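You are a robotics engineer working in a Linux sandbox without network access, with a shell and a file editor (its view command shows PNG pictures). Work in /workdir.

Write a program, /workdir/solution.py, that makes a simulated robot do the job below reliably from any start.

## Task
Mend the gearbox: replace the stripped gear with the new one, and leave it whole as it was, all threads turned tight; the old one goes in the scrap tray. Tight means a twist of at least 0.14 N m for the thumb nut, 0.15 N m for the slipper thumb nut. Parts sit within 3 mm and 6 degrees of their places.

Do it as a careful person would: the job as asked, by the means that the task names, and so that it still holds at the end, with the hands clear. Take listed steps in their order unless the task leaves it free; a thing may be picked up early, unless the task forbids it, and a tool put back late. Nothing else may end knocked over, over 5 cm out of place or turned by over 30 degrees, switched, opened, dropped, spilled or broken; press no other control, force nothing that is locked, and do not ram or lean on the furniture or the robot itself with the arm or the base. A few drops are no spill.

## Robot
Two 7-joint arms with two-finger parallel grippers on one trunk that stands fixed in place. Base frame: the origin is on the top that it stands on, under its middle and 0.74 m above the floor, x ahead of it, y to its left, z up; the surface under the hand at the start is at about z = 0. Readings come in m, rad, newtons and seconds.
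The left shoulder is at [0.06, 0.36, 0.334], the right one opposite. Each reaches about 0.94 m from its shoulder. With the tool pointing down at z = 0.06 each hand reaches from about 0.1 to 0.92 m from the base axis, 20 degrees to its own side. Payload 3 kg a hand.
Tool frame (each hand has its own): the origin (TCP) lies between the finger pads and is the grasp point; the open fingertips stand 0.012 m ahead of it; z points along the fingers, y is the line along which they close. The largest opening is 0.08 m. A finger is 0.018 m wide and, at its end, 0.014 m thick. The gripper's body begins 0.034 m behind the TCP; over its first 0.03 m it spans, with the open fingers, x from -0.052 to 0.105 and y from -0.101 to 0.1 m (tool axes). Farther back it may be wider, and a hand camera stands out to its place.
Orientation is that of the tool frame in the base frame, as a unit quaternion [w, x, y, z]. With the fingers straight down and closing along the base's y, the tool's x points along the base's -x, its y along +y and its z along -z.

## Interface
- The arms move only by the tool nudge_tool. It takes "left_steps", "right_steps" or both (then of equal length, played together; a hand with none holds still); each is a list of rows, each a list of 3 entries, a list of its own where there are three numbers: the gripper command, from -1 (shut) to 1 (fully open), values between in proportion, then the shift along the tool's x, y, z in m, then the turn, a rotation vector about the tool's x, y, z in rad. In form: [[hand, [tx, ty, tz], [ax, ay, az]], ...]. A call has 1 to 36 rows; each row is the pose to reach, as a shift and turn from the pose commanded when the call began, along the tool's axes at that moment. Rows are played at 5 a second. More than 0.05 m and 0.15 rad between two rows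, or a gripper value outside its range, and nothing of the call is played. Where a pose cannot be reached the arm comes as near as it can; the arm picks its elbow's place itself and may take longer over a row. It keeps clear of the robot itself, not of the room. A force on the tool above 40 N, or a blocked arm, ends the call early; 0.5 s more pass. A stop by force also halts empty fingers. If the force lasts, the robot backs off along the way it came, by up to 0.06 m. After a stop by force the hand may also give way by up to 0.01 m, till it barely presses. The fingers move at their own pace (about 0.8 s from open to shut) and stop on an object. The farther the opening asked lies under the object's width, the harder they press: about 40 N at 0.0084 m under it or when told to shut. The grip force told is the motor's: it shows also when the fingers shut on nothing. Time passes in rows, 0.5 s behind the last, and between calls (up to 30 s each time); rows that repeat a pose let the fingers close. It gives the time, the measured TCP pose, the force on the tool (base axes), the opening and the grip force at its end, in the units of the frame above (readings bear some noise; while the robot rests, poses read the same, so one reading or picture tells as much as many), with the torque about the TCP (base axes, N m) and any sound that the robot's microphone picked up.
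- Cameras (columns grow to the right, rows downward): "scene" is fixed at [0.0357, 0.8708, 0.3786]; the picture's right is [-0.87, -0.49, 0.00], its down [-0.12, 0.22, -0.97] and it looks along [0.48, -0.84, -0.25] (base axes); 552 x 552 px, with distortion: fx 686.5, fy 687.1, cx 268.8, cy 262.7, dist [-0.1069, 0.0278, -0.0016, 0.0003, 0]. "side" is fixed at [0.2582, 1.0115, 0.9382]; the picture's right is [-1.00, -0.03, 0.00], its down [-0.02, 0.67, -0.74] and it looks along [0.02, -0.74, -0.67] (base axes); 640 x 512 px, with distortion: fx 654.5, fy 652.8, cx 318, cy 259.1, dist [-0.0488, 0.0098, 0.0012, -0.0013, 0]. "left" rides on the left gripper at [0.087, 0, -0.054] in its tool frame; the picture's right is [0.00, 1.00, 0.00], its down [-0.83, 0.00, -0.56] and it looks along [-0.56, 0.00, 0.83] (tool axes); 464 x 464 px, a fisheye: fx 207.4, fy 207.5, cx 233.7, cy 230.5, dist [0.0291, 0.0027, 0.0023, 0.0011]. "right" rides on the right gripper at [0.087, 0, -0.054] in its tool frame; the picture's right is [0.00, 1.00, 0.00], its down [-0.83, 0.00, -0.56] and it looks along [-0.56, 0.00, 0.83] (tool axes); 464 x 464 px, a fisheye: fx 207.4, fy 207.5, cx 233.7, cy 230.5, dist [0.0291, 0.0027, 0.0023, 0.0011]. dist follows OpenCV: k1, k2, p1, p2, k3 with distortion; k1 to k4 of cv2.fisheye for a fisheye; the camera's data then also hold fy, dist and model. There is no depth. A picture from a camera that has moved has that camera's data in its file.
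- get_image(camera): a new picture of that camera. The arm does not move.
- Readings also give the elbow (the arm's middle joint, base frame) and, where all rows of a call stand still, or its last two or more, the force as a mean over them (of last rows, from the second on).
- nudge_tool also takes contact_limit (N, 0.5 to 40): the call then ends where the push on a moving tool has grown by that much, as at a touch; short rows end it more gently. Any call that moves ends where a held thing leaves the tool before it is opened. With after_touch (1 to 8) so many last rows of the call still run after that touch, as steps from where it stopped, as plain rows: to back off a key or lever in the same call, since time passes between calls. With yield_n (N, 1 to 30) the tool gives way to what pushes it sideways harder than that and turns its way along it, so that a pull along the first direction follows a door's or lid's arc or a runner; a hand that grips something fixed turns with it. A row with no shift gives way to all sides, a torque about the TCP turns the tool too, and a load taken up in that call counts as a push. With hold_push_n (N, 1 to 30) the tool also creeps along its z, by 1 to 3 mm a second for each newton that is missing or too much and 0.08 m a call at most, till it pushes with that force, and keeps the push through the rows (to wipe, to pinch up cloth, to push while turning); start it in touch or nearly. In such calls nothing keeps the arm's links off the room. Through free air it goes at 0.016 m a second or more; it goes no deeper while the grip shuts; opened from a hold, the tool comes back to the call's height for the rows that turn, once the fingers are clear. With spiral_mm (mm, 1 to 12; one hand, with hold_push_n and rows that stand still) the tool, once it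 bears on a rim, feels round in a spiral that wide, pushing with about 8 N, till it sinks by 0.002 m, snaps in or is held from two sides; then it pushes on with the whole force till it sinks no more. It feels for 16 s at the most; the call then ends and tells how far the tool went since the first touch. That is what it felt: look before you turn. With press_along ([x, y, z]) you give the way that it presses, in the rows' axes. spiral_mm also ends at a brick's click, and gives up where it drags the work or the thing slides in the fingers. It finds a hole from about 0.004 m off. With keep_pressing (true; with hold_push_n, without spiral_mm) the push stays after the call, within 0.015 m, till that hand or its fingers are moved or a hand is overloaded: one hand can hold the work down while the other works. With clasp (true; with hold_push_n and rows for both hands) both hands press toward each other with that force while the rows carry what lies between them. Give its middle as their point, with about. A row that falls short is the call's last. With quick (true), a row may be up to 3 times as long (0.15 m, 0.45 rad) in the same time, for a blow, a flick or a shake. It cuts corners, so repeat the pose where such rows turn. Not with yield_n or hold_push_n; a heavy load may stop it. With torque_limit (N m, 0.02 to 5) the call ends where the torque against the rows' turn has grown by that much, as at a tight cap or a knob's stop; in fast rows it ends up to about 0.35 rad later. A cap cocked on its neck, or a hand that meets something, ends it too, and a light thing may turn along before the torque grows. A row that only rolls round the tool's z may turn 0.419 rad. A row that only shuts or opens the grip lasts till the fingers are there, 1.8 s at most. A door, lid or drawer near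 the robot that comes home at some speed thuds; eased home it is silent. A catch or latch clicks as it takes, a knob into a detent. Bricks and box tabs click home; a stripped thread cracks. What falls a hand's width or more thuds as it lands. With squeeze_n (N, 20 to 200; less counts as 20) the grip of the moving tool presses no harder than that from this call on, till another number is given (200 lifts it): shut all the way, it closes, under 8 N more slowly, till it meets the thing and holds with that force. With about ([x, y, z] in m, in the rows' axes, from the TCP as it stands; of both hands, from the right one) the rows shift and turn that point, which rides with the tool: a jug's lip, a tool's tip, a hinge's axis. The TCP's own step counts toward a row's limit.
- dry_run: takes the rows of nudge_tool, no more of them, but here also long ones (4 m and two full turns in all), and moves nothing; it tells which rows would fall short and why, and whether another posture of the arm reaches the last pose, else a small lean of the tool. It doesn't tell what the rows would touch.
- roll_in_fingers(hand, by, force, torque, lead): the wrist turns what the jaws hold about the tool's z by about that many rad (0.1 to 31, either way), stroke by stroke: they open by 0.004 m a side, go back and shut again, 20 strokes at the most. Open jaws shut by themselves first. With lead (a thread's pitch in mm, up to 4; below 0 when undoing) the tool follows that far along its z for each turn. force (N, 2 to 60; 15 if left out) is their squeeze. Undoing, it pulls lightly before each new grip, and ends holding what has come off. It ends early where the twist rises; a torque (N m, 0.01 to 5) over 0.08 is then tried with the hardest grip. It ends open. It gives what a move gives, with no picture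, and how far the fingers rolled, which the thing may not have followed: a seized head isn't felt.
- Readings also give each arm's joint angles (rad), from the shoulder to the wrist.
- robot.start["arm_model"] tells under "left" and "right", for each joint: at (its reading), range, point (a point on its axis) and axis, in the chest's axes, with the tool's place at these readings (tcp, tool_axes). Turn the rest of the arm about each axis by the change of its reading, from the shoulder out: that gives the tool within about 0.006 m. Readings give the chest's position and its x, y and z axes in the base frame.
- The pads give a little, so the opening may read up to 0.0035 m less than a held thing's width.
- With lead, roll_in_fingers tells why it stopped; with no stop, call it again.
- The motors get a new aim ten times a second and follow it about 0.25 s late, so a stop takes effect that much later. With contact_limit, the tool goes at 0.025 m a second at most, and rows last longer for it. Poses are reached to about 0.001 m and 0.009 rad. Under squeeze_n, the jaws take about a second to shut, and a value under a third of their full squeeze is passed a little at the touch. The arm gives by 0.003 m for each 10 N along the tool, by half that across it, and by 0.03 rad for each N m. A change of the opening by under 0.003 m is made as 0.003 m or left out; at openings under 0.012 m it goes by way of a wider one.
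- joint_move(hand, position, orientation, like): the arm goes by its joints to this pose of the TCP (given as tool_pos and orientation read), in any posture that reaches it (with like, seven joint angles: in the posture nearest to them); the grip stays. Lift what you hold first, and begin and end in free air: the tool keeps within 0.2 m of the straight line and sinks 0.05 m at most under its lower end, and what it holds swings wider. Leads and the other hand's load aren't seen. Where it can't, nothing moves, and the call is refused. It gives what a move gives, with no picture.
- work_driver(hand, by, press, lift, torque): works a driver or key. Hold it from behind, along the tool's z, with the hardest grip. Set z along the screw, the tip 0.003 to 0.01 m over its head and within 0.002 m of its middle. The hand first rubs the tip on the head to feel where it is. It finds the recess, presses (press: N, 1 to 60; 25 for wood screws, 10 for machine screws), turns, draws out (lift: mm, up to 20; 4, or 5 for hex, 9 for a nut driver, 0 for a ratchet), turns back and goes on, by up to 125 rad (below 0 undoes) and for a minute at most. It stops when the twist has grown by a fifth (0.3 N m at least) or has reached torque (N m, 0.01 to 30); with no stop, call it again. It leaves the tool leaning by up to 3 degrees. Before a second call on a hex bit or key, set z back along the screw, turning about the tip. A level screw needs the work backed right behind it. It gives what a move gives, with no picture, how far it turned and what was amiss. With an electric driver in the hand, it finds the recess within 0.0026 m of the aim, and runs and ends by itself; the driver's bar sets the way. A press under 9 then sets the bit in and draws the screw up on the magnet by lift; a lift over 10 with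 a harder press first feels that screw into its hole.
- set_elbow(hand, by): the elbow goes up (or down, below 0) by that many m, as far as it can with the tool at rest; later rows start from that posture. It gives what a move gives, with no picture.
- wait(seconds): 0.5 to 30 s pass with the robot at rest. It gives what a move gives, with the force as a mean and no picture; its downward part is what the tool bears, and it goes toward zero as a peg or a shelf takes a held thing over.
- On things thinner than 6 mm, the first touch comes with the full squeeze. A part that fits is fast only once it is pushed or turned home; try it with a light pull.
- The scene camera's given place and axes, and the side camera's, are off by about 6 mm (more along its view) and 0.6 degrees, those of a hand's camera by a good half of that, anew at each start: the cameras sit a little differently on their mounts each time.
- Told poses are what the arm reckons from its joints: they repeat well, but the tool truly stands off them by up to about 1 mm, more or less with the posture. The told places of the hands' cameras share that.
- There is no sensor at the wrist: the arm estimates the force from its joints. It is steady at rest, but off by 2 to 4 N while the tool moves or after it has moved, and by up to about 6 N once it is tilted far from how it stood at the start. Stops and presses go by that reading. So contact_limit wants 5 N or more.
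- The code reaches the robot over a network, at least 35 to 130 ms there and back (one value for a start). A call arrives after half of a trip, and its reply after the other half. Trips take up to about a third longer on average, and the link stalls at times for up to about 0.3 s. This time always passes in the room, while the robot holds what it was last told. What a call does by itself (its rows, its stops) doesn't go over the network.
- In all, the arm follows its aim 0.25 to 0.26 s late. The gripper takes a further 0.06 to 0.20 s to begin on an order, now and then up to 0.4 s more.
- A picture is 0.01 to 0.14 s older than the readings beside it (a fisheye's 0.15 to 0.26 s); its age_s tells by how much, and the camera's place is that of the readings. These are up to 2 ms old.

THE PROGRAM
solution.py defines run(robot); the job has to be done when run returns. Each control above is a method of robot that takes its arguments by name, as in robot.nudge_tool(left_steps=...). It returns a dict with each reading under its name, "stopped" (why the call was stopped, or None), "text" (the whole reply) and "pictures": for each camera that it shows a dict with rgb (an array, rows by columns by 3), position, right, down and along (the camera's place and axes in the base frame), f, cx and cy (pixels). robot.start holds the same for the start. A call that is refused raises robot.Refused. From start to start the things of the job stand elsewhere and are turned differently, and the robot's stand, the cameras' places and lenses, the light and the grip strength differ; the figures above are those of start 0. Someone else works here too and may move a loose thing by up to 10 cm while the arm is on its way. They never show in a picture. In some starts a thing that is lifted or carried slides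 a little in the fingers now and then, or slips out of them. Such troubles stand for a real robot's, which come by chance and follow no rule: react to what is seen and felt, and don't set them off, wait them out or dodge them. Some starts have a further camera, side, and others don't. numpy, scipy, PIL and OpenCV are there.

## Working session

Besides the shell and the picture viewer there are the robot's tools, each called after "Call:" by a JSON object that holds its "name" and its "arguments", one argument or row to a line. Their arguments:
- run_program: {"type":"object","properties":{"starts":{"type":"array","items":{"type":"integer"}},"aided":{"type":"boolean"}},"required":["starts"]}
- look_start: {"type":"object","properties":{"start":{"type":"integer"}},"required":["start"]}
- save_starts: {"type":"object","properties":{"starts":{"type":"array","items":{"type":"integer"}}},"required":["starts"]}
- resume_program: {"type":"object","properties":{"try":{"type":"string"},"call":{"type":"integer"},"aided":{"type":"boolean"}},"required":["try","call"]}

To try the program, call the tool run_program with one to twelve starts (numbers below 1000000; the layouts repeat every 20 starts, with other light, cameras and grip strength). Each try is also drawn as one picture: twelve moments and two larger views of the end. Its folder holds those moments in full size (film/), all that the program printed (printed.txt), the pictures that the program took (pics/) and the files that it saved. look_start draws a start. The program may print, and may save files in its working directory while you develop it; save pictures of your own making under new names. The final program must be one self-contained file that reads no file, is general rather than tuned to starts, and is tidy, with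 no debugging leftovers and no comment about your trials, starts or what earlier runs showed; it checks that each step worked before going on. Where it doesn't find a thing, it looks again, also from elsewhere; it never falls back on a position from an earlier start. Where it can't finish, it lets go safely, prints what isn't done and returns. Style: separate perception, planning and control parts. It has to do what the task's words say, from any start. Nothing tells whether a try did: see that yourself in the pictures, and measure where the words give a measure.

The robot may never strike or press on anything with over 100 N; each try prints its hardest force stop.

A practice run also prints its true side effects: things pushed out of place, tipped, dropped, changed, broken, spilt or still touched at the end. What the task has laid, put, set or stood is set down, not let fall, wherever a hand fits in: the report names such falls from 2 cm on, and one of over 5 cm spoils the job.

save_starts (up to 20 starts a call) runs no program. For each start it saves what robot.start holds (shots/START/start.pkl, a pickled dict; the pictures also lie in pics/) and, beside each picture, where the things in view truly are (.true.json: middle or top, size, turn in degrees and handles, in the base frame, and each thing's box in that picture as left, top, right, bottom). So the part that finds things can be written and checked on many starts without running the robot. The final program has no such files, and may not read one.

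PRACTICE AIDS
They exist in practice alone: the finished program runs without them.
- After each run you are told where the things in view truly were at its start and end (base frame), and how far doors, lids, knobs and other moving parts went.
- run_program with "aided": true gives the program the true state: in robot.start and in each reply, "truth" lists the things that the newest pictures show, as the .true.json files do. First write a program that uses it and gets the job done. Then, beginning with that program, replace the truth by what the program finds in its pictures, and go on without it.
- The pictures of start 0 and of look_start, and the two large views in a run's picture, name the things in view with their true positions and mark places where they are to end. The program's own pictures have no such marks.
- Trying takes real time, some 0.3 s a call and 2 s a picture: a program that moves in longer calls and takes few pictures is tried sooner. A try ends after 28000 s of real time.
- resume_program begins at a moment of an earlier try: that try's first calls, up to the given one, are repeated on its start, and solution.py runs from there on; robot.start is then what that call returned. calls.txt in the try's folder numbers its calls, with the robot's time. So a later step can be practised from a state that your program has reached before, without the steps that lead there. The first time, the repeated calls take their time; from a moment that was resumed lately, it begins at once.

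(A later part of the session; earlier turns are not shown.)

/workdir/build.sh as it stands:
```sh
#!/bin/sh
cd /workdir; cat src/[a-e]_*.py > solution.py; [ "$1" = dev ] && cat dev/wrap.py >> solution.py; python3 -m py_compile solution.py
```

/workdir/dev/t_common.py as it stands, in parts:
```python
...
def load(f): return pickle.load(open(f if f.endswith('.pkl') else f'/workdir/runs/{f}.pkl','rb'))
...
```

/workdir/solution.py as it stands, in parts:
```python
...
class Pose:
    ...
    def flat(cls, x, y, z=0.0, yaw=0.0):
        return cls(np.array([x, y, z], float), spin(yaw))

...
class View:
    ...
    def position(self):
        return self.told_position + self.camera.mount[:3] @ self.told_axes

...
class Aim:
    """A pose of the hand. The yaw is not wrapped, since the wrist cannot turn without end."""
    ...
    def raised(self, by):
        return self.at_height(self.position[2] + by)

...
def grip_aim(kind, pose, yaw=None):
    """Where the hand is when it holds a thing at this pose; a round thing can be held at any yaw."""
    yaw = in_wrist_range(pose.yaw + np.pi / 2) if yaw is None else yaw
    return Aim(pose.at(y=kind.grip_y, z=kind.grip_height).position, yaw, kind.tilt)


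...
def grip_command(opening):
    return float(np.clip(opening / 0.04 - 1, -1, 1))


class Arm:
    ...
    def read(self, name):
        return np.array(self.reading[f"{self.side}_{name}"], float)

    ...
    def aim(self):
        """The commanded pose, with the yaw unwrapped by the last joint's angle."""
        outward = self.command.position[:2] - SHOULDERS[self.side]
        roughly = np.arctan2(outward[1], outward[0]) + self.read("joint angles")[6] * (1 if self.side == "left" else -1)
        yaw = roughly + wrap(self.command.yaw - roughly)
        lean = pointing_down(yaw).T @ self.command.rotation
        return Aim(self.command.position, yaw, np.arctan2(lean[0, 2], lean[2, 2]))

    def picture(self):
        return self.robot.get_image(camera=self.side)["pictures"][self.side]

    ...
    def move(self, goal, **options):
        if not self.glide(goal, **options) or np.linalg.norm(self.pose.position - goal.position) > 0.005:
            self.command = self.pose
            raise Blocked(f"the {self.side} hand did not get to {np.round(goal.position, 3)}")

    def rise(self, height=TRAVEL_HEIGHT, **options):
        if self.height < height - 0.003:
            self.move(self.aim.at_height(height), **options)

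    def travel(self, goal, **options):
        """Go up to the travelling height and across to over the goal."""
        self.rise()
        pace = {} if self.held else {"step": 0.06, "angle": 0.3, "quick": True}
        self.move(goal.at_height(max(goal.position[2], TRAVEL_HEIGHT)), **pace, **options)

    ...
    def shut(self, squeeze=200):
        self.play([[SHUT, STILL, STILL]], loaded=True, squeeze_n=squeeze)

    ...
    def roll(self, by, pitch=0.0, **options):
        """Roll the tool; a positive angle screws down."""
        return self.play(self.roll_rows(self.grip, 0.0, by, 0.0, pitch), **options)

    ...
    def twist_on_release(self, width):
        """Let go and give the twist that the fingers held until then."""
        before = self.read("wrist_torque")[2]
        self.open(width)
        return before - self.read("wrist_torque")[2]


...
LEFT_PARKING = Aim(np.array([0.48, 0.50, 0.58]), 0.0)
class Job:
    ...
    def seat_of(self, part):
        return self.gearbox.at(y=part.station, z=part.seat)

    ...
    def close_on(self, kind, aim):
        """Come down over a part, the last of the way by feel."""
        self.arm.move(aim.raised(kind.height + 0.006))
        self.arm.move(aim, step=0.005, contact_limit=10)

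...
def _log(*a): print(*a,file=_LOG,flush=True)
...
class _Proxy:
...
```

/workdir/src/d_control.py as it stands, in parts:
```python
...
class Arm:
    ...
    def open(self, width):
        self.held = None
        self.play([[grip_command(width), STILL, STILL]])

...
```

View /workdir/t1.png

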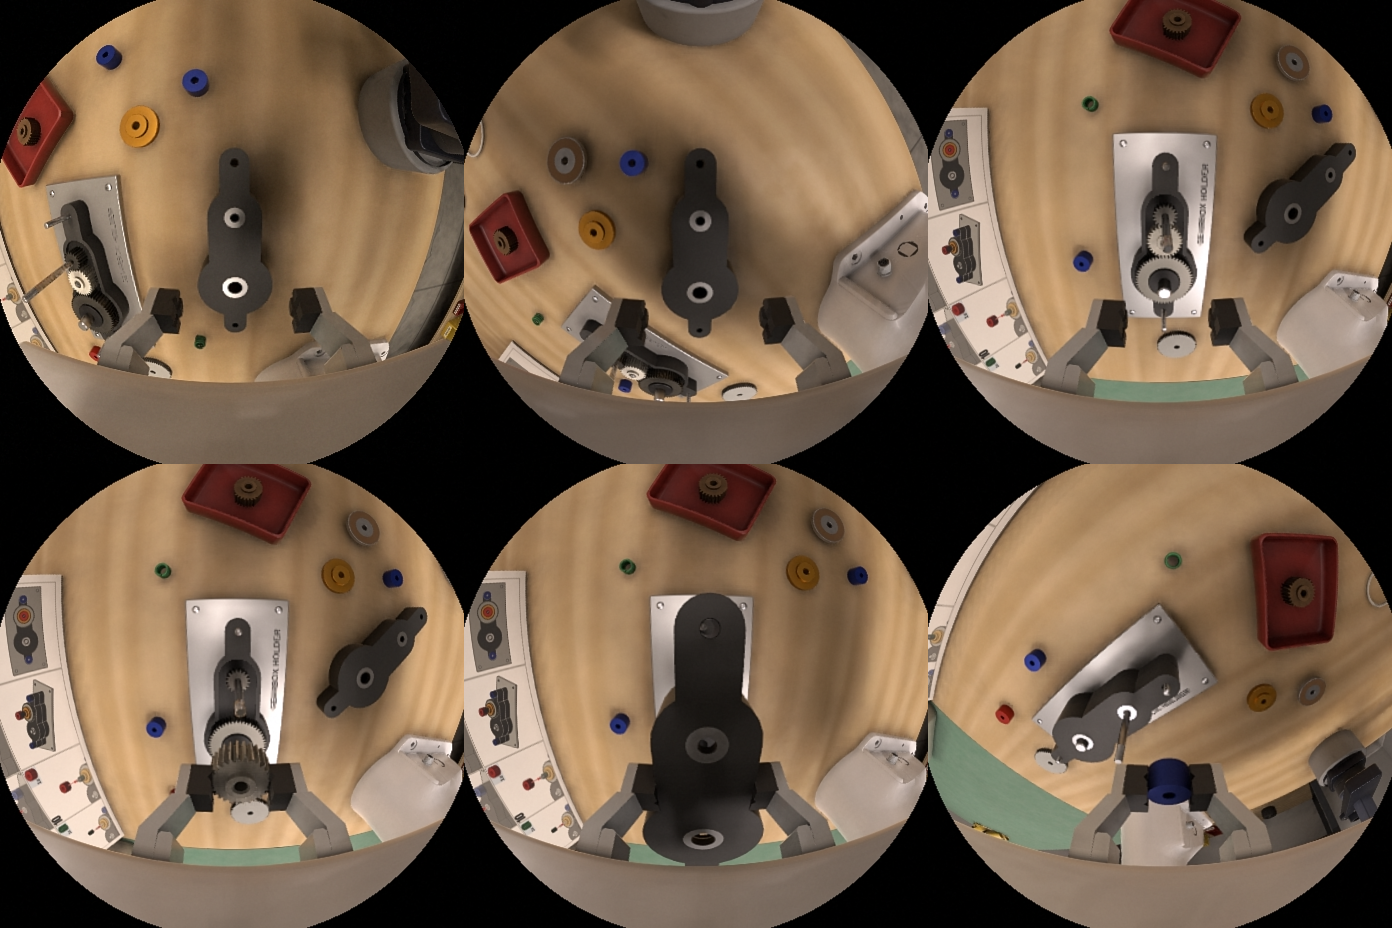

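```bash
cd /workdir && grep -l roll_in_fingers dev/*.py; grep -h -i 'roll' runs/*/printed.txt runs/*/calls.txt 2>/dev/null | cut -c1-400 | head -12; cat dev/base.py; grep -E '^  (35[0-9]|40[5-9]|41[5-9]) ' runs/016_start7/log.txt | cut -c1-220; sed -n 340,352p runs/016_start7/calls.txt | cut -c1-150
```

```text
dev/e1.py
dev/e6.py
dev/e7.py
fingers rolled: -6.301
dict_keys(['stopped', 'text', 'time', 'left_tool_pos', 'left_orientation', 'left_contact_force', 'left_mean force', 'left_wrist_torque', 'left_opening', 'left_grasp_force', 'left_joint angles', 'left_elbow', 'right_tool_pos', 'right_orientation', 'right_contact_force', 'right_mean force', 'right_wrist_torque', 'right_opening', 'right_grasp_force', 'right_joint angles', 'right_elbow', 'chest positi
fingers rolled: -16.057
fingers rolled: -15.708
13 37.7 s roll_in_fingers
15 111.7 s roll_in_fingers
17 183.1 s roll_in_fingers
13 37.7 s roll_in_fingers
15 111.7 s roll_in_fingers
17 183.1 s roll_in_fingers
99 263.7 s roll_in_fingers
101 265.8 s roll_in_fingers
import numpy as np, cv2, pickle, time, os
from scipy.spatial.transform import Rotation as Rot
LOG=open('log.txt','w'); T0=time.time()
def log(*a):
    print(*a,file=LOG,flush=True)
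def quatR(q):
    return Rot.from_quat([q[1],q[2],q[3],q[0]]).as_matrix()
def downR(yaw,tilt=0):
    return Rot.from_euler('z',yaw).as_matrix()@np.diag([-1.,1,-1])@Rot.from_euler('y',tilt).as_matrix()
def G(w): return float(np.clip(w/0.04-1,-1,1))
PI=np.pi
class Arm:
    def __init__(s,robot,hand):
        s.robot=robot; s.hand=hand; s.r=robot.start
        s.g=G(s.r[hand+'_opening']) if s.r[hand+'_grasp_force']<5 else -1
    @property
    def p(s): return np.array(s.r[s.hand+'_tool_pos'],float)
    @property
    def R(s): return quatR(s.r[s.hand+'_orientation'])
    @property
    def yaw(s):
        y=s.R[:,1]; a=np.arctan2(-y[0],y[1]); p=s.p; j=s.r[s.hand+'_joint angles'][6]
        guess=np.arctan2(p[1]+0.36,p[0]-0.06)-j if s.hand=='right' else np.arctan2(p[1]-0.36,p[0]-0.06)+j
        return a+2*PI*np.round((guess-a)/2/PI)
    @property
    def tilt(s):
        M=downR(s.yaw).T@s.R; return np.arctan2(M[0,2],M[2,2])
    def play(s,poses,**kw):
        p0,R0=s.p,s.R
        rows=[];prev=np.zeros(3)
        for g,p,R in poses:
            rv=Rot.from_matrix(R0.T@R).as_rotvec()
            rows.append([g,[float(v) for v in R0.T@(p-p0)],[float(v) for v in rv]])
        s.r=s.robot.nudge_tool(**{s.hand+'_steps':rows},**kw); s.g=poses[-1][0]
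        return s.r
    def go(s,p=None,yaw=None,tilt=None,g=None,step=0.04,ang=0.14,hold=0,**kw):
        keep=yaw is None and tilt is None
        p=s.p if p is None else np.array(p,float)
        yaw=s.yaw if yaw is None else yaw; tilt=0 if tilt is None else tilt
        if g is not None: s.g=g
        while True:
            p0,y0,t0=s.p,s.yaw,s.tilt
            n=max(1,int(np.ceil(max(np.linalg.norm(p-p0)/step,0 if keep else np.hypot(yaw-y0,tilt-t0)/ang))))
            m=min(n,21)
            poses=[(s.g,p0+(p-p0)*i/n,s.R if keep else downR(y0+(yaw-y0)*i/n,t0+(tilt-t0)*i/n)) for i in range(1,m+1)]
            if m==n: poses+=[poses[-1]]*hold
            s.play(poses,**kw)
            if s.r['stopped'] or m==n: return s.r
    def up(s,z,**k): return s.go([s.p[0],s.p[1],z],**k)
    def twist(s,by,pitch=0,g=None,rate=0.41,pre=0,**kw):
        n=int(np.ceil(abs(by)/rate)); 
        if g is not None: s.g=g
        rows=[[s.g,[0,0,0],[0,0,0]]]*pre+[[s.g,[0,0,pitch*by*i/n/2/PI],[0,0,by*i/n]] for i in range(1,n+1)]
        s.r=s.robot.nudge_tool(**{s.hand+'_steps':rows},**kw); return s.r
    def show(s,tag=''):
        r=s.r;h=s.hand
        extra={k:v for k,v in r.items() if not k.startswith(('left','right','chest','stops')) and k not in('text','time','truth','pictures','stopped')}
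        log(tag,'t',r['time'],'real',round(time.time()-T0),'p',r[h+'_tool_pos'],'yaw',round(np.degrees(s.yaw),1),'F',r[h+'_contact_force'],'Tz',r[h+'_wrist_torque'][2],'op',r[h+'_opening'],'gr',r[h+'_grasp_force'],'j7',r[h+'_joint angles'][6],r['stopped'] or '',extra or '')
    def snap(s,name,cam=None):
        cam=cam or s.hand
        r=s.robot.get_image(camera=cam)
        pic=dict(r['pictures'][cam]); pic['tool_pos']=s.r[s.hand+'_tool_pos']; pic['tool_q']=s.r[s.hand+'_orientation']; pic['opening']=s.r[s.hand+'_opening']; pic['truth']=r.get('truth')
        pickle.dump(pic,open(name+'.pkl','wb'))
        return r
def truth(r,*names):
    for t in r.get('truth') or []:
        if any(n in t['name'] for n in names) and 'leaf' not in t['name']: log('     T',t['name'],t.get('centre'),t.get('size'),t.get('yaw'),t.get('tilt'),t.get('foot_top_z'),{k:v for k,v in t.items() if k not in('name','centre','size','yaw','tilt','foot_top_z','box')})
def roll_rows(g,a0,a1,z0,z1,rate=0.41):
    n=max(1,int(np.ceil(abs(a1-a0)/rate)))
    return [[g,[0,0,z0+(z1-z0)*i/n],[0,0,a0+(a1-a0)*i/n]] for i in range(1,n+1)]
def send(A,rows,**kw):
    A.r=A.robot.nudge_tool(**{A.hand+'_steps':rows},**kw); A.g=rows[-1][0]; return A.r
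def spiral(A,mm=3,push=10,rows=10,**kw):
    d=[float(v) for v in A.R.T@[0,0,-1]]
    return send(A,[[A.g,[0,0,0],[0,0,0]]]*rows,hold_push_n=push,spiral_mm=mm,press_along=d,**kw)
  350 t658.2 r 1 (312.2,141.0,64.3) y38 F [-0.6, 1.2, -1.5] Tz -0.1 op 30.2 g 0.0   
  351 t659.8 r 5 (311.8,141.2,65.1) y143 F [-0.4, 1.3, -1.8] Tz -0.09 op 30.2 g 0.0   
  352 t661.2 r 1 (310.7,139.8,64.6) y142 F [-4.0, -3.0, 2.0] Tz -0.07 op 18.8 g 30.0 s  
  353 t663.4 r 5 (312.3,141.1,64.6) y38 F [0.6, -0.6, 0.2] Tz 0.06 op 19.0 g 27.2 t  
  354 t664.4 r 1 (312.3,141.1,64.6) y38 F [0.8, 1.1, -0.5] Tz -0.03 op 30.1 g 0.0   
  355 t665.3 r 1 (311.5,140.3,64.3) y38 F [0.7, 0.5, -0.8] Tz -0.02 op 30.1 g 0.1   
  356 t666.9 r 5 (311.4,140.7,64.1) y143 F [0.1, 0.3, -0.5] Tz -0.15 op 30.1 g 0.1   
  357 t668.3 r 1 (310.6,139.7,63.7) y142 F [-3.0, -2.5, 1.3] Tz -0.14 op 18.8 g 29.4 s  
  358 t670.8 r 5 (312.1,141.1,63.6) y38 F [-2.5, -0.1, -0.7] Tz -0.1 op 19.0 g 26.2 t  
  359 t671.8 r 1 (312.2,141.1,63.6) y38 F [-1.1, 0.3, -0.8] Tz -0.18 op 30.0 g 0.1   
  405 t737.0 r 1 (311.7,140.5,63.7) y38 F [1.0, 0.9, 0.1] Tz -0.09 op 30.0 g 0.0   
  406 t738.6 r 5 (311.8,139.7,64.3) y143 F [0.1, 1.0, -1.1] Tz -0.14 op 30.0 g 0.1   
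  407 t740.1 r 1 (311.1,139.9,63.6) y142 F [-1.3, -1.6, -0.4] Tz -0.18 op 19.2 g 28.6 s  
  408 t741.5 r 5 (311.0,140.2,63.5) y96 F [-0.1, 0.7, -0.7] Tz 0.08 op 19.0 g 23.1 t STOP row 3 : the torque grew by the amount asked 
  409 t742.6 r 1 (311.0,140.3,63.5) y96 F [0.7, 1.5, -0.7] Tz 0.04 op 30.0 g 0.0   
  415 t749.3 r 1 (311.0,140.2,64.5) y39 F [-0.4, 1.6, -2.0] Tz 0.01 op 30.0 g 0.1   
  416 t750.9 r 5 (311.0,140.4,64.4) y143 F [-0.5, 1.1, 0.4] Tz -0.24 op 30.0 g 0.0   
  417 t752.4 r 1 (310.9,139.7,64.1) y142 F [-2.1, -4.8, 2.1] Tz -0.19 op 19.2 g 28.9 s  
  418 t753.4 r 5 (310.6,139.8,63.7) y124 F [-3.4, 0.2, -0.1] Tz 0.13 op 19.0 g 25.9 t STOP row 3 : the torque grew by the amount asked 
  419 t754.5 r 1 (310.7,139.9,63.7) y124 F [-2.5, 1.7, -0.5] Tz -0.05 op 30.0 g 0.0   
340 643.4 s nudge_tool
341 645.1 s nudge_tool
342 646.6 s nudge_tool
343 648.2 s nudge_tool
344 649.7 s nudge_tool
345 650.5 s nudge_tool
346 652.1 s nudge_tool
347 653.6 s nudge_tool
348 655.6 s nudge_tool
349 657.3 s nudge_tool
350 658.2 s nudge_tool
351 659.8 s nudge_tool
352 661.2 s nudge_tool
```

```bash
cd /workdir && cat dev/e7.py; grep -n -B3 -A6 roll_in dev/e6.py; for d in runs/009_start0 runs/010_start0 runs/011_start0; do echo $d; grep -i -E 'roll|tight|twist' $d/log.txt | cut -c1-330 | head -24; done
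```

```text
def run(robot):
    A=Arm(robot,'right'); Y=PI/2; up=A.up; T=np.radians(15)
    def yawof(r,y):
        return [(t['centre'],t['yaw']) for t in r['truth'] if 'nut' in t['name'] and abs(t['centre'][1]-y)<0.01 and abs(t['centre'][0]-.31)<.01]
    def tighten(xy,z,y0,by,pitch):
        for i in range(12):
            A.go([xy[0],xy[1],z],y0,0,g=G(0.034),ang=0.14) if abs(A.yaw-y0)<0.5 else None
            A.go(g=-1,squeeze_n=60)
            send(A,roll_rows(-1,0,by,0,pitch*by/2/PI),torque_limit=0.12); A.show('turn'); z-=pitch*by/2/PI
            if A.r['stopped']: return
            send(A,[[G(0.034),[0,0,0],[0,0,0]]]+roll_rows(G(0.034),0,-by,0,0))
    def curve(y,n):
        for i in range(n):
            send(A,[[-1,[0,0,0],[0,0,0.04]]]*3); r=A.r
            log('   yaw',round(np.degrees(A.yaw),1),'Tz',r['right_wrist_torque'][2],yawof(A.snap('x'),y) if i%3==0 else '',r['stopped'],[v for k,v in r.items() if 'sound' in k or 'heard' in k])
    tighten((0.31,0.24),0.0645,4.4,4.5,0.0008)
    curve(0.24,13)
    A.go(g=G(0.034)); up(0.135); log(yawof(A.snap('x'),0.24))
    def pick(xy,z,w):
        A.go([xy[0],xy[1],0.135],Y,0,g=G(w)); A.go([xy[0],xy[1],z+0.02],Y,0); A.go([xy[0],xy[1],z],Y,0,step=0.005); A.go(g=-1,squeeze_n=60); up(0.135)
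    for name,xy,z,w,off in [('inner',(0.271,-0.059),0.019,0.05,(0.0015,0.001)),('spur',(0.18,0.15),0.0135,0.07,(-0.001,0.002)),('pressure',(0.18,0.07),0.0135,0.05,(0.0,-0.0025)),('spring',(0.18,0.01),0.0135,0.03,(0.001,0.001)),('nut',(0.2,-0.05),0.0135,0.04,(-0.0015,0.001))]:
        pick(xy,z,w); yy=Y if name!='nut' else 4.4
        A.go([0.31+off[0],0.131+off[1],0.135],yy,0); A.go([0.31+off[0],0.131+off[1],0.098+z+0.004],yy,0); A.show(name)
        spiral(A,3,8); A.show('spiral'); log(A.r.get('the right tool went since the first touch')); truth(A.snap(name+'_in'),name if name!='nut' else 'slipper thumb')
        if name!='nut': A.go(g=G(w)); up(0.135)
    send(A,[[-1,[0,0,0],[0,0,0]]]+roll_rows(-1,0,4.5,0,0),hold_push_n=4,torque_limit=0.3); A.show('turn')
    send(A,[[G(0.034),[0,0,0],[0,0,0]]]+roll_rows(G(0.034),0,-4.5,0,0)); log(yawof(A.snap('x'),0.131))
    tighten((0.31,0.131),0.108,4.4,4.5,0.001); log(yawof(A.snap('x'),0.131))
    A.r=robot.roll_in_fingers(hand='right',by=6,force=20,torque=0.22,lead=1.0); A.show('roll'); log(yawof(A.snap('x'),0.131))
    A.go(g=-1); curve(0.131,7)
15-        truth(A.snap('n_t%d'%i),'thumb nut')
16-        z0=A.p[2]; send(A,[[-1,[0,0,-0.003],[0,0,0]]]*3); A.show('pull'); send(A,[[-1,[0,0,0.003],[0,0,0]]])
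17-        send(A,[[G(0.03),[0,0,0],[0,0,0]]]+roll_rows(G(0.03),0,-4.5,0,0)); A.show('back')
18:    A.r=robot.roll_in_fingers(hand='right',by=31,force=20,torque=0.22,lead=0.8); A.show('roll'); truth(A.snap('n_r'),'thumb nut')
runs/009_start0
runs/010_start0
roll t 688.7 real 259 p [0.3113, 0.2413, 0.0588] yaw 251.5 F [-0.5, 1.0, -1.6] Tz 0.05 op 0.0374 gr 0.1 j7 -3.428 the twist at the wrist rose to the torque asked for {'fingers rolled': 0.035, 'strokes': 2}
runs/011_start0
roll t 859.3 real 528 p [0.3092, 0.1306, 0.1071] yaw 44.4 F [-0.5, 1.9, -0.3] Tz 0.08 op 0.036 gr 0.2 j7 0.321  {'fingers rolled': 6.004, 'strokes': 3}
```

```bash
cd /workdir && cut -c1-260 runs/010_start0/log.txt | tail -8; echo; cut -c1-230 runs/011_start0/log.txt | grep -v -E 'spiral|^     T|^(inner|spur|pressure|spring|nut) ' | head -60; echo;  cut -c1-200 runs/012_start0/log.txt | head -50; grep -n -i 'roll' runs/003_start0/log.txt runs/003_start0/printed.txt | cut -c1-300 | head
```

```text
     T thumb nut [0.421, 0.121, 0.007] [0.02, 0.02, 0.014] -54.0 0 [0.0, 0.014] {}
     T slipper thumb nut [0.2, -0.05, 0.007] [0.024, 0.024, 0.014] 88.0 0 [0.0, 0.014] {}
pull t 672.2 real 230 p [0.3092, 0.24, 0.0601] yaw -4.8 F [-1.6, 2.1, -4.3] Tz 0.07 op 0.0187 gr 40.0 j7 0.756  
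back t 676.5 real 242 p [0.31, 0.2403, 0.057] yaw 253.6 F [1.5, 2.0, -1.2] Tz 0.0 op 0.0298 gr 0.0 j7 -3.444  
roll t 688.7 real 259 p [0.3113, 0.2413, 0.0588] yaw 251.5 F [-0.5, 1.0, -1.6] Tz 0.05 op 0.0374 gr 0.1 j7 -3.428 the twist at the wrist rose to the torque asked for {'fingers rolled': 0.035, 'strokes': 2}
     T thumb nut [0.31, 0.24, 0.058] [0.02, 0.02, 0.014] 9.0 0 [0.051, 0.065] {}
     T thumb nut [0.421, 0.121, 0.007] [0.02, 0.02, 0.014] -54.0 0 [0.0, 0.014] {}
     T slipper thumb nut [0.2, -0.05, 0.007] [0.024, 0.024, 0.014] 88.0 0 [0.0, 0.014] {}

turn t 695.4 real 179 p [0.31, 0.24, 0.0636] yaw -6.1 F [-2.0, 2.2, 0.1] Tz 0.05 op 0.0192 gr 39.9 j7 0.784  
turn t 703.5 real 194 p [0.3096, 0.2401, 0.063] yaw -6.3 F [-3.6, 0.5, -1.2] Tz 0.13 op 0.019 gr 40.3 j7 0.787  
turn t 711.8 real 214 p [0.3096, 0.24, 0.0634] yaw -6.4 F [-0.1, 3.7, -2.3] Tz 0.12 op 0.019 gr 39.9 j7 0.787  
turn t 718.6 real 227 p [0.3101, 0.24, 0.0627] yaw 169.9 F [1.0, 3.6, 0.0] Tz 0.02 op 0.0192 gr 39.7 j7 -2.262 stopped in row 4 (right hand): the torque grew by the amount asked; the commanded pose is now the measured one {'stoppe
   yaw 167.5 Tz 0.01 [([0.31, 0.24, 0.056], -126.0)] None []
   yaw 165.3 Tz 0.07  None []
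   yaw 162.9 Tz 0.16  None []
   yaw 160.7 Tz 0.11 [([0.31, 0.24, 0.056], -133.0)] None []
   yaw 158.4 Tz 0.08  None []
   yaw 156.1 Tz 0.11  None []
   yaw 153.9 Tz 0.11 [([0.31, 0.24, 0.056], -140.0)] None []
   yaw 151.6 Tz 0.18  None []
   yaw 149.4 Tz 0.18  None []
   yaw 146.6 Tz 0.15 [([0.31, 0.24, 0.056], -147.0)] None []
   yaw 144.7 Tz 0.13  None []
   yaw 142.4 Tz 0.09  None []
   yaw 140.2 Tz 0.08 [([0.31, 0.24, 0.056], -153.0)] None []
[([0.31, 0.24, 0.056], -153.0)]
[-0.0012, -0.0007, -0.0502]
[0.0004, -0.0011, -0.0395]
[-0.0005, 0.0004, 0.0]
[-0.0001, -0.0001, -0.0214]
[0.0, 0.0, 0.0]
turn t 832.7 real 481 p [0.3094, 0.1314, 0.1098] yaw -5.5 F [-4.6, -1.4, 6.1] Tz 0.17 op 0.023 gr 39.8 j7 1.335  
[([0.31, 0.131, 0.102], -7.0)]
turn t 839.6 real 492 p [0.3101, 0.1313, 0.1078] yaw 208.1 F [1.7, 3.4, -0.8] Tz 0.17 op 0.0228 gr 39.9 j7 -2.011 stopped in row 3 (right hand): the torque grew by the amount asked; the commanded pose is now the measured one {'sto
[([0.31, 0.131, 0.102], -50.0)]
roll t 859.3 real 528 p [0.3092, 0.1306, 0.1071] yaw 44.4 F [-0.5, 1.9, -0.3] Tz 0.08 op 0.036 gr 0.2 j7 0.321  {'fingers rolled': 6.004, 'strokes': 3}
[([0.31, 0.131, 0.101], -31.0)]
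   yaw 42.2 Tz 0.08 [([0.31, 0.131, 0.101], -34.0)] None []
   yaw 39.9 Tz 0.14  None []
   yaw 37.6 Tz 0.09  None []
   yaw 35.3 Tz 0.09 [([0.31, 0.131, 0.101], -41.0)] None []
   yaw 33.1 Tz -0.04  None []
   yaw 30.7 Tz 0.05  None []
   yaw 28.5 Tz 0.19 [([0.31, 0.131, 0.101], -47.0)] None []

turn t 877.0 real 394 p [0.3103, 0.1311, 0.106] yaw -6.7 F [1.0, 6.4, -3.5] Tz 0.14 op 0.0235 gr 18.7 j7 1.133  
[(0.1, 55.0)]
turn t 885.5 real 412 p [0.3094, 0.1311, 0.1064] yaw -6.4 F [-5.3, 4.1, 0.5] Tz 0.08 op 0.023 gr 17.4 j7 1.136  
[(0.1, 157.0)]
turn t 894.1 real 429 p [0.31, 0.131, 0.1048] yaw -6.3 F [-3.3, 3.2, -2.3] Tz 0.21 op 0.0235 gr 17.8 j7 1.145  
[(0.099, -101.0)]
turn t 902.2 real 447 p [0.3096, 0.1313, 0.1041] yaw -7.0 F [-3.0, 1.4, -2.2] Tz 0.13 op 0.023 gr 18.8 j7 1.141  
[(0.098, 5.0)]
turn t 911.4 real 469 p [0.3099, 0.131, 0.1036] yaw -6.8 F [-2.4, 7.3, -0.4] Tz 0.09 op 0.0233 gr 18.7 j7 1.131  
[(0.097, 106.0)]
turn t 920.1 real 490 p [0.3104, 0.1311, 0.1026] yaw 1.1 F [1.0, 2.2, -1.7] Tz 0.15 op 0.023 gr 17.4 j7 1.009 stopped in row 11 (right hand): the torque grew by the amount asked; the commanded pose is
[(0.097, -134.0)]
   yaw -1.6 Tz 0.32 [(0.097, -136.0)]  
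   yaw -5.2 Tz 0.31   
   yaw -8.6 Tz 0.19 [(0.097, -139.0)]  
   yaw -12.2 Tz 0.18   
   yaw -15.4 Tz 0.14 [(0.097, -139.0)]  
   yaw -19.1 Tz 0.14   
   yaw -22.6 Tz 0.15 [(0.097, -139.0)]  
   yaw -26.2 Tz 0.27   
   yaw -29.4 Tz 0.04 [(0.097, -139.0)]  
   yaw -32.8 Tz 0.08   
[(0.097, -139.0)]
hard
   yaw 166.4 Tz 0.39 [(0.097, -145.0)]  
   yaw 160.5 Tz 0.53   
   yaw 155.2 Tz 0.39 [(0.097, -156.0)]  
   yaw 149.4 Tz 0.54   
   yaw 143.5 Tz 0.4 [(0.097, -162.0)]  
   yaw 137.5 Tz 0.42   
   yaw 131.8 Tz 0.27 [(0.097, -162.0)]  
   yaw 126.0 Tz 0.12   
   yaw 120.7 Tz 0.44 [(0.097, -162.0)]  
   yaw 115.0 Tz 0.56   
   yaw 109.1 Tz 0.34 [(0.097, -163.0)]  
   yaw 103.1 Tz 0.29   
runs/003_start0/printed.txt:30:fingers rolled: -6.301
runs/003_start0/printed.txt:32:dict_keys(['stopped', 'text', 'time', 'left_tool_pos', 'left_orientation', 'left_contact_force', 'left_mean force', 'left_wrist_torque', 'left_opening', 'left_grasp_force', 'left_joint angles', 'left_elbow', 'right_tool_pos', 'right_orientation', 'right_contact_force',
runs/003_start0/printed.txt:54:fingers rolled: -16.057
runs/003_start0/printed.txt:75:fingers rolled: -15.708grep: runs/003_start0/log.txt: No such file or directory
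```

```bash
cd /workdir && cat > dev/probe.sh <<'E'
#!/bin/sh
# usage: probe.sh file.py  -> solution.py = dev build + probe (which redefines run)
cd /workdir; ./build.sh dev; cat "$1" >> solution.py; python3 -m py_compile solution.py
E
chmod +x dev/probe.sh; cat > dev/p1.py <<'E'

def run(robot):
    R=_Proxy(robot); J=Job(R); A=J.arm
    def nut(name,pos):
        A.picture(); return [t['yaw'] for t in _ST['truth'] if t['name']==name and np.linalg.norm(np.array(t['centre'][:2])-pos[:2])<0.01]
    for a in (A,J.left): a.rise(0.36)
    J.left.travel(LEFT_PARKING); A.travel(Aim(np.array([.3,.2,.3]),1.5)); A.picture()
    c=[t for t in _ST['truth'] if t['name']=='gear cover'][0]['centre']; J.gearbox=Pose.flat(c[0],c[1])
    for part,name in ((J.stack[5],'thumb nut'),(J.stack[0],'slipper thumb nut')):
        k=part.kind; aim=grip_aim(k,J.seat_of(part),4.2); aim=aim.raised(max(0,0.064-aim.position[2])); w=k.width+.01
        A.grip=grip_command(w); A.travel(aim); J.close_on(k,aim); _log('YAW',name,nut(name,aim.position))
        for sq in (20,30,35,200,200,200):
            A.move(aim); A.shut(sq); A.roll(1.6,loaded=True); g=float(A.read('grasp_force')); t=A.twist_on_release(w); _log('SQ',sq,g,'twist %.2f'%t,nut(name,aim.position)); A.roll(-1.6)
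        for i in range(6):
            A.move(aim); A.shut(200); A.roll(0.05,loaded=True); t=A.twist_on_release(w); _log('STEP twist %.2f'%t)
        _log('YAW',name,nut(name,aim.position))
        for i in range(12):
            A.move(aim); A.shut(200); A.roll(-0.12,loaded=True); t=A.twist_on_release(w); _log('UNDO twist %.2f'%t,nut(name,aim.position) if i%3==2 else '')
        A.rise()
E
dev/probe.sh dev/p1.py
```

```text
(no output)
```

Call:
{"name": "run_program", "arguments": {
  "starts": [4,9,14,18],
  "aided": true
}}

```text
start 4: the program ran to its end; ended at 228 s after 241 calls; force stops 0; side effects: none; picture: runs/017_start4/film.png
truly, at the start (base frame, m): differential gear middle [0.31, 0.194, 0.034], turned -90.0 degrees; new gear middle [0.334, -0.125, 0.009], turned -105.0 degrees; gear cover middle [0.31, 0.165, 0.037], turned -90.0 degrees; inner slipper plate middle [0.31, 0.131, 0.053], turned -90.0 degrees; slipper spur gear middle [0.31, 0.131, 0.062], turned -90.0 degrees; pressure plate middle [0.31, 0.131, 0.071], turned -90.0 degrees; slipper spring middle [0.31, 0.131, 0.083], turned -90.0 degrees; thumb nut middle [0.31, 0.24, 0.055], turned -90.0 degrees; thumb nut middle [0.31, 0.09, 0.055], turned -90.0 degrees; slipper thumb nut middle [0.31, 0.131, 0.097], turned -90.0 degrees; scrap tray top [0.156, 0.082, 0.004], turned -75.0 degrees; gearbox leaflet middle [0.494, 0.112, 0.133], turned -89.0 degrees; orange t-shirt middle [0.601, 0.59, 0.039], its own corners (two of the hem, then the upper outer ends) [[0.682, 0.585, 0.006], [0.606, 0.567, 0.005], [0.585, 0.688, 0.005], [0.662, 0.517, 0.007]], the middle of its top edge [0.511, 0.643, 0.005], 17% lying open; laundry tub middle [0.61, 0.6, 0.045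], turned -90.0 degrees; red lead middle [0.425, -0.194, 0.003]
truly, at the end (base frame, m): differential gear middle [0.31, 0.194, 0.034], turned -90.0 degrees; new gear middle [0.334, -0.125, 0.009], turned -105.0 degrees; gear cover middle [0.31, 0.165, 0.037], turned -90.0 degrees; slipper spur gear middle [0.31, 0.131, 0.062], turned -90.0 degrees; pressure plate middle [0.31, 0.131, 0.071], turned -90.0 degrees; slipper spring middle [0.31, 0.131, 0.083], turned -90.0 degrees; thumb nut middle [0.31, 0.24, 0.055], turned -121.0 degrees; thumb nut middle [0.31, 0.09, 0.055], turned -90.0 degrees; slipper thumb nut middle [0.31, 0.131, 0.097], turned -141.0 degrees; scrap tray top [0.156, 0.082, 0.004], turned -75.0 degrees; gearbox leaflet middle [0.494, 0.112, 0.133], turned -89.0 degrees; scrap tray middle [0.156, 0.082, 0.011], turned -75.0 degrees; black lead middle [0.335, -0.194, 0.003]; white lead middle [0.245, -0.194, 0.003]; red lead middle [0.425, -0.194, 0.003]; black plug middle [0.313, -0.27, 0.006], turned -179.0 degrees

start 9: the program ran to its end; ended at 215 s after 240 calls; force stops 0; side effects: none; picture: runs/017_start9/film.png
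truly, at the start (base frame, m): differential gear middle [0.26, 0.194, 0.034], turned -90.0 degrees; new gear middle [0.204, 0.003, 0.009], turned 83.0 degrees; gear cover middle [0.26, 0.165, 0.037], turned -90.0 degrees; slipper spur gear middle [0.26, 0.131, 0.062], turned -90.0 degrees; pressure plate middle [0.26, 0.131, 0.071], turned -90.0 degrees; slipper spring middle [0.26, 0.131, 0.083], turned -90.0 degrees; thumb nut middle [0.26, 0.24, 0.055], turned -90.0 degrees; thumb nut middle [0.26, 0.09, 0.055], turned -90.0 degrees; slipper thumb nut middle [0.26, 0.131, 0.097], turned -90.0 degrees; scrap tray top [0.096, 0.164, 0.004], turned 64.0 degrees; gearbox leaflet middle [0.516, 0.189, 0.133], turned -86.0 degrees; orange t-shirt middle [0.551, 0.59, 0.039], its own corners (two of the hem, then the upper outer ends) [[0.632, 0.585, 0.006], [0.556, 0.567, 0.005], [0.535, 0.688, 0.005], [0.612, 0.517, 0.007]], the middle of its top edge [0.461, 0.643, 0.005], 17% lying open; laundry tub middle [0.56, 0.6, 0.045], turned -90.0 degrees
truly, at the end (base frame, m): differential gear middle [0.26, 0.194, 0.034], turned -90.0 degrees; new gear middle [0.204, 0.003, 0.009], turned 83.0 degrees; gear cover middle [0.26, 0.165, 0.037], turned -90.0 degrees; slipper spur gear middle [0.26, 0.131, 0.062], turned -90.0 degrees; pressure plate middle [0.26, 0.131, 0.071], turned -90.0 degrees; slipper spring middle [0.26, 0.131, 0.083], turned -90.0 degrees; thumb nut middle [0.26, 0.24, 0.055], turned -118.0 degrees; thumb nut middle [0.26, 0.09, 0.055], turned -90.0 degrees; slipper thumb nut middle [0.26, 0.131, 0.097], turned -126.0 degrees; scrap tray top [0.096, 0.164, 0.004], turned 64.0 degrees; scrap tray middle [0.096, 0.164, 0.011], turned 64.0 degrees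; gearbox leaflet middle [0.516, 0.189, 0.133], turned -86.0 degrees; black lead middle [0.285, -0.194, 0.003]; white lead middle [0.195, -0.194, 0.003]; red lead middle [0.375, -0.194, 0.003]; white plug middle [0.217, -0.268, 0.006], turned -148.0 degrees

start 14: the program ran to its end; ended at 237 s after 241 calls; force stops 0; side effects: none; picture: runs/017_start14/film.png
truly, at the start (base frame, m): differential gear middle [0.31, 0.194, 0.034], turned -90.0 degrees; new gear middle [0.192, -0.068, 0.009], turned -123.0 degrees; gear cover middle [0.31, 0.165, 0.037], turned -90.0 degrees; slipper spur gear middle [0.31, 0.131, 0.062], turned -90.0 degrees; pressure plate middle [0.31, 0.131, 0.071], turned -90.0 degrees; slipper spring middle [0.31, 0.131, 0.083], turned -90.0 degrees; thumb nut middle [0.31, 0.24, 0.055], turned -90.0 degrees; thumb nut middle [0.31, 0.09, 0.055], turned -90.0 degrees; slipper thumb nut middle [0.31, 0.131, 0.097], turned -90.0 degrees; scrap tray top [0.417, -0.06, 0.004], turned -51.0 degrees; gearbox leaflet middle [0.601, 0.106, 0.133], turned -90.0 degrees; orange t-shirt middle [0.601, 0.59, 0.039], its own corners (two of the hem, then the upper outer ends) [[0.682, 0.585, 0.006], [0.606, 0.567, 0.005], [0.585, 0.688, 0.005], [0.662, 0.517, 0.007]], the middle of its top edge [0.511, 0.643, 0.005], 17% lying open; scrap tray middle [0.417, -0.06, 0.011], turned -51.0 degrees; laundry tub middle [0.61, 0.6, 0.045], turned -90.0 degrees; red lead middle [0.425, -0.194, 0.003]; red plug middle [0.447, -0.27, 0.006], turned -179.0 degrees
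truly, at the end (base frame, m): differential gear middle [0.31, 0.194, 0.034], turned -90.0 degrees; new gear middle [0.192, -0.068, 0.009], turned -123.0 degrees; gear cover middle [0.31, 0.165, 0.037], turned -90.0 degrees; slipper spur gear middle [0.31, 0.131, 0.062], turned -90.0 degrees; pressure plate middle [0.31, 0.131, 0.071], turned -90.0 degrees; slipper spring middle [0.31, 0.131, 0.083], turned -90.0 degrees; thumb nut middle [0.31, 0.24, 0.055], turned -120.0 degrees; thumb nut middle [0.31, 0.09, 0.055], turned -90.0 degrees; slipper thumb nut middle [0.31, 0.131, 0.097], turned -129.0 degrees; scrap tray top [0.417, -0.06, 0.004], turned -51.0 degrees; scrap tray middle [0.417, -0.06, 0.011], turned -51.0 degrees; gearbox leaflet middle [0.601, 0.106, 0.133], turned -90.0 degrees; black lead middle [0.335, -0.194, 0.003]; white lead middle [0.245, -0.194, 0.003]; red lead middle [0.425, -0.194, 0.003]; white plug middle [0.267, -0.268, 0.006], turned -148.0 degrees

start 18: the program ran to its end; ended at 226 s after 241 calls; force stops 0; side effects: none; picture: runs/017_start18/film.png
truly, at the start (base frame, m): differential gear middle [0.31, 0.194, 0.034], turned -90.0 degrees; new gear middle [0.262, -0.001, 0.009], turned -75.0 degrees; gear cover middle [0.31, 0.165, 0.037], turned -90.0 degrees; inner slipper plate middle [0.31, 0.131, 0.053], turned -90.0 degrees; slipper spur gear middle [0.31, 0.131, 0.062], turned -90.0 degrees; pressure plate middle [0.31, 0.131, 0.071], turned -90.0 degrees; slipper spring middle [0.31, 0.131, 0.083], turned -90.0 degrees; thumb nut middle [0.31, 0.24, 0.055], turned -90.0 degrees; thumb nut middle [0.31, 0.09, 0.055], turned -90.0 degrees; slipper thumb nut middle [0.31, 0.131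, 0.097], turned -90.0 degrees; scrap tray top [0.437, 0.024, 0.004], turned -69.0 degrees; orange t-shirt middle [0.601, 0.59, 0.039], its own corners (two of the hem, then the upper outer ends) [[0.682, 0.585, 0.006], [0.606, 0.567, 0.005], [0.585, 0.688, 0.005], [0.662, 0.517, 0.007]], the middle of its top edge [0.511, 0.643, 0.005], 17% lying open; scrap tray middle [0.437, 0.024, 0.011], turned -69.0 degrees; gearbox leaflet middle [0.615, 0.211, 0.133], turned -89.0 degrees; laundry tub middle [0.61, 0.6, 0.045], turned -90.0 degrees; red lead middle [0.425, -0.194, 0.003]
truly, at the end (base frame, m): differential gear middle [0.31, 0.194, 0.034], turned -90.0 degrees; new gear middle [0.262, -0.001, 0.009], turned -75.0 degrees; gear cover middle [0.31, 0.165, 0.037], turned -90.0 degrees; inner slipper plate middle [0.31, 0.131, 0.053], turned -90.0 degrees; slipper spur gear middle [0.31, 0.131, 0.062], turned -90.0 degrees; pressure plate middle [0.31, 0.131, 0.071], turned -90.0 degrees; slipper spring middle [0.31, 0.131, 0.083], turned -90.0 degrees; thumb nut middle [0.31, 0.24, 0.055], turned -119.0 degrees; thumb nut middle [0.31, 0.09, 0.055], turned -90.0 degrees; slipper thumb nut middle [0.31, 0.131, 0.097], turned -140.0 degrees; scrap tray top [0.437, 0.024, 0.004], turned -69.0 degrees; scrap tray middle [0.437, 0.024, 0.011], turned -69.0 degrees; gearbox leaflet middle [0.615, 0.211, 0.133], turned -89.0 degrees; black lead middle [0.335, -0.194, 0.003]; white lead middle [0.245, -0.194, 0.003]; red lead middle [0.425, -0.194, 0.003]
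```

```bash
cd /workdir; for d in runs/017_start*; do echo $d; grep -E '^(YAW|SQ)' $d/log.txt | tr '\n' ';'; echo; grep -E '^(STEP|UNDO)' $d/log.txt | sed 's/ twist//; s/STEP/S/; s/UNDO/U/' | tr '\n' ' '; echo; grep -i -E 'sound|heard|crack|STOP' $d/log.txt | cut -c1-200| head -5; done
```

```text
runs/017_start14
YAW thumb nut [-90.0];SQ 20 20.4 twist 0.15 [-99.0];SQ 30 22.7 twist 0.03 [-108.0];SQ 35 33.5 twist -0.02 [-113.0];SQ 200 42.4 twist -0.12 [-119.0];SQ 200 41.6 twist 0.10 [-119.0];SQ 200 41.9 twist 0.28 [-120.0];YAW thumb nut [-121.0];YAW slipper thumb nut [-18.0];SQ 20 19.5 twist 0.24 [-106.0];SQ 30 23.2 twist 0.07 [-126.0];SQ 35 31.2 twist 0.03 [-132.0];SQ 200 42.0 twist 0.04 [-140.0];SQ 200 42.6 twist -0.02 [-141.0];SQ 200 41.9 twist 0.05 [-143.0];YAW slipper thumb nut [-143.0];
S 0.31 S 0.05 S 0.06 S 0.17 S 0.13 S 0.32 U -0.02  U -0.12  U -0.23 [-120.0] U -0.17  U -0.02  U -0.05 [-120.0] U -0.12  U -0.34  U -0.16 [-120.0] U -0.11  U -0.29  U -0.03 [-120.0] S 0.07 S 0.02 S 0.16 S 0.12 S 0.08 S 0.11 U -0.27  U -0.23  U -0.26 [-142.0] U -0.21  U -0.29  U -0.32 [-141.0] U -0.32  U -0.24  U -0.21 [-140.0] U -0.31  U -0.46  U -0.26 [-129.0] 
runs/017_start18
YAW thumb nut [-90.0];SQ 20 20.0 twist 0.08 [-99.0];SQ 30 24.2 twist 0.07 [-105.0];SQ 35 33.1 twist -0.03 [-113.0];SQ 200 41.9 twist 0.20 [-119.0];SQ 200 41.2 twist 0.05 [-119.0];SQ 200 41.8 twist 0.09 [-120.0];YAW thumb nut [-120.0];YAW slipper thumb nut [-30.0];SQ 20 17.5 twist 0.19 [-105.0];SQ 30 23.3 twist 0.11 [-126.0];SQ 35 31.5 twist 0.33 [-132.0];SQ 200 42.1 twist 0.02 [-139.0];SQ 200 41.9 twist -0.04 [-143.0];SQ 200 42.4 twist -0.08 [-144.0];YAW slipper thumb nut [-144.0];
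S 0.08 S 0.21 S 0.20 S -0.01 S -0.02 S 0.21 U -0.08  U -0.10  U -0.13 [-120.0] U -0.08  U -0.09  U 0.04 [-120.0] U -0.14  U -0.06  U -0.14 [-119.0] U -0.01  U -0.12  U -0.03 [-119.0] S 0.14 S 0.13 S 0.07 S 0.13 S 0.14 S -0.03 U -0.18  U -0.20  U -0.17 [-143.0] U -0.24  U -0.24  U -0.35 [-142.0] U -0.32  U -0.25  U -0.22 [-141.0] U -0.30  U -0.14  U -0.12 [-140.0] 
runs/017_start4
YAW thumb nut [-90.0];SQ 20 18.0 twist -0.05 [-96.0];SQ 30 25.6 twist 0.09 [-104.0];SQ 35 31.7 twist -0.05 [-110.0];SQ 200 46.0 twist 0.10 [-120.0];SQ 200 45.8 twist 0.10 [-121.0];SQ 200 45.7 twist 0.12 [-121.0];YAW thumb nut [-122.0];YAW slipper thumb nut [-21.0];SQ 20 17.7 twist 0.04 [-105.0];SQ 30 24.9 twist 0.15 [-125.0];SQ 35 31.1 twist 0.17 [-128.0];SQ 200 46.5 twist -0.12 [-140.0];SQ 200 46.0 twist -0.10 [-143.0];SQ 200 45.8 twist 0.13 [-144.0];YAW slipper thumb nut [-144.0];
S 0.15 S 0.16 S 0.24 S 0.27 S 0.24 S 0.19 U -0.21  U 0.00  U 0.00 [-122.0] U -0.01  U -0.04  U -0.18 [-121.0] U -0.04  U -0.04  U 0.01 [-121.0] U -0.09  U -0.11  U -0.16 [-121.0] S 0.12 S 0.11 S 0.16 S 0.07 S 0.09 S 0.02 U -0.22  U -0.13  U -0.13 [-144.0] U -0.14  U -0.25  U -0.18 [-143.0] U -0.19  U -0.24  U -0.23 [-142.0] U -0.22  U -0.17  U -0.19 [-141.0] 
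runs/017_start9
YAW thumb nut [-90.0];SQ 20 18.0 twist 0.01 [-97.0];SQ 30 21.5 twist 0.22 [-104.0];SQ 35 32.7 twist 0.00 [-113.0];SQ 200 40.0 twist 0.02 [-118.0];SQ 200 41.0 twist 0.08 [-119.0];SQ 200 40.9 twist 0.15 [-119.0];YAW thumb nut [-119.0];YAW slipper thumb nut [45.0];SQ 20 19.6 twist -0.02 [-46.0];SQ 30 23.1 twist 0.17 [-126.0];SQ 35 30.4 twist 0.31 [-132.0];SQ 200 41.3 twist 0.00 [-139.0];SQ 200 40.5 twist 0.08 [-140.0];SQ 200 40.6 twist 0.05 [-141.0];YAW slipper thumb nut [-141.0];
S 0.13 S 0.18 S 0.16 S 0.22 S 0.13 S 0.21 U 0.03  U -0.16  U -0.08 [-119.0] U -0.12  U -0.15  U -0.14 [-119.0] U -0.03  U -0.15  U -0.10 [-119.0] U 0.04  U -0.14  U 0.01 [-119.0] S -0.06 S -0.13 S 0.11 S 0.04 S 0.11 S 0.07 U -0.30  U -0.35  U -0.23 [-139.0] U -0.18  U -0.26  U -0.21 [-129.0] U -0.30  U -0.21  U -0.23 [-127.0] U -0.11  U -0.19  U -0.15 [-126.0] 
```

```bash
cd /workdir && python3 - <<'E'
import pickle,numpy as np
d=pickle.load(open('shots/0/start.pkl','rb'))
m=d['arm_model']['right']
print(m.keys() if isinstance(m,dict) else m)
print(m)
for s in range(20):
    d=pickle.load(open(f'shots/{s}/start.pkl','rb')); print(s,d['chest position'],d['chest axes'][0],d['pictures']['scene']['position'],d['pictures'].get('side',{}).get('position'))
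E
```

```text
dict_keys(['at', 'range', 'point', 'axis', 'slides', 'tcp', 'tool_axes'])
{'at': [0.65834, 0.05637, 0.09076, 1.85528, -0.00541, 1.23028, 0.74997], 'range': [[-2.86234, 2.86234], [-1.72788, 1.72788], [-2.86234, 2.86234], [0.10472, 3.03687], [-2.86234, 2.86234], [-0.57596, 3.12414], [-3.64774, 2.07694]], 'point': [[0.06, -0.36, 0.0], [0.06, -0.36, 0.0], [0.0741, -0.3491, 0.3155], [0.1344, -0.293, 0.3109], [0.4195, -0.0276, 0.2604], [0.4195, -0.0276, 0.2604], [0.4839, 0.0324, 0.1534]], 'axis': [[0.0, 0.0, 1.0], [-0.6118, 0.791, 0.0], [0.0446, 0.0345, 0.9984], [-0.6808, 0.7324, 0.0051], [0.6892, 0.643, -0.3341], [-0.6822, 0.7312, 0.0], [0.0, -0.0001, -1.0]], 'slides': [False, False, False, False, False, False, False], 'tcp': [0.4839, 0.0324, 0.0534], 'tool_axes': [[-1.0, -0.0007, 0.0], [-0.0007, 1.0, -0.0001], [0.0, -0.0001, -1.0]]}
0 [0.0002, -0.0, 0.3341] [1.0, 0.0004, 0.0] [0.0357 0.8708 0.3786] [0.2582 1.0115 0.9382]
1 [-0.0, 0.0001, 0.334] [1.0, 0.0004, 0.0] [0.2525 1.3691 0.5669] [-0.0617 -0.3663  0.6902]
2 [0.0, 0.0, 0.3339] [1.0, 0.0004, 0.0] [ 0.2034 -0.6187  0.3637] [-0.2547 -0.3255  0.6616]
3 [-0.0003, 0.0001, 0.334] [1.0, 0.0004, 0.0] [-0.444  -0.6226  0.4409] [0.0204 0.6285 0.733 ]
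4 [0.0, -0.0, 0.3339] [1.0, 0.0, 0.0] [0.3896 0.942  0.3812] [-0.197  -0.3602  0.6299]
5 [-0.0, -0.0, 0.3342] [1.0, 0.0004, 0.0] [-0.3333 -0.3653  0.416 ] [-0.2691 -0.3684  1.124 ]
6 [-0.0, -0.0001, 0.3342] [1.0, 0.0, 0.0] [-0.3158 -0.3208  0.457 ] [0.1104 0.7488 0.8312]
7 [-0.0, 0.0001, 0.3339] [1.0, 0.0004, 0.0] [-0.0765  0.8634  0.3975] [-0.1126 -0.2568  0.7309]
8 [0.0001, 0.0, 0.334] [1.0, 0.0004, 0.0] [0.4984 0.9997 0.5577] [ 0.1288 -0.5778  0.5568]
9 [0.0001, 0.0001, 0.3339] [1.0, 0.0, 0.0] [-0.2569 -0.4685  0.4361] [-0.1204 -0.4003  1.1954]
10 [-0.0001, -0.0002, 0.334] [1.0, 0.0004, 0.0] [0.0837 0.9217 0.4247] [-0.1028 -0.2574  0.7028]
11 [0.0001, 0.0002, 0.3341] [1.0, 0.0004, 0.0] [0.0702 0.9275 0.5118] [-0.1009 -0.3784  0.6636]
12 [0.0, -0.0, 0.3341] [1.0, 0.0004, 0.0] [-0.0737  0.8789  0.4682] [-0.1513 -0.2734  0.6646]
13 [-0.0, -0.0, 0.3341] [1.0, 0.0004, 0.0] [0.0634 1.2638 0.4388] [0.1099 0.6829 0.7807]
14 [-0.0001, 0.0, 0.3339] [1.0, 0.0, 0.0] [-0.089   0.8432  0.515 ] [ 0.1389 -0.5111  0.6314]
15 [0.0002, -0.0001, 0.3339] [1.0, 0.0, 0.0] [0.2557 1.0209 0.3852] [ 0.2081 -0.5004  0.649 ]
16 [0.0001, 0.0001, 0.334] [1.0, 0.0, 0.0] [0.1176 0.9754 0.3319] [-0.003  -0.3004  0.8498]
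17 [-0.0, 0.0001, 0.334] [1.0, 0.0, 0.0] [ 0.5946 -0.5357  0.488 ] [-0.125   0.6555  0.8356]
18 [0.0, 0.0, 0.334] [1.0, 0.0, 0.0] [-0.2309 -0.4007  0.3506] [-0.0098  0.6758  0.8278]
19 [0.0001, -0.0001, 0.3339] [1.0, 0.0004, 0.0] [-0.2613 -0.4643  0.4249] [0.0322 0.1847 1.0524]
```

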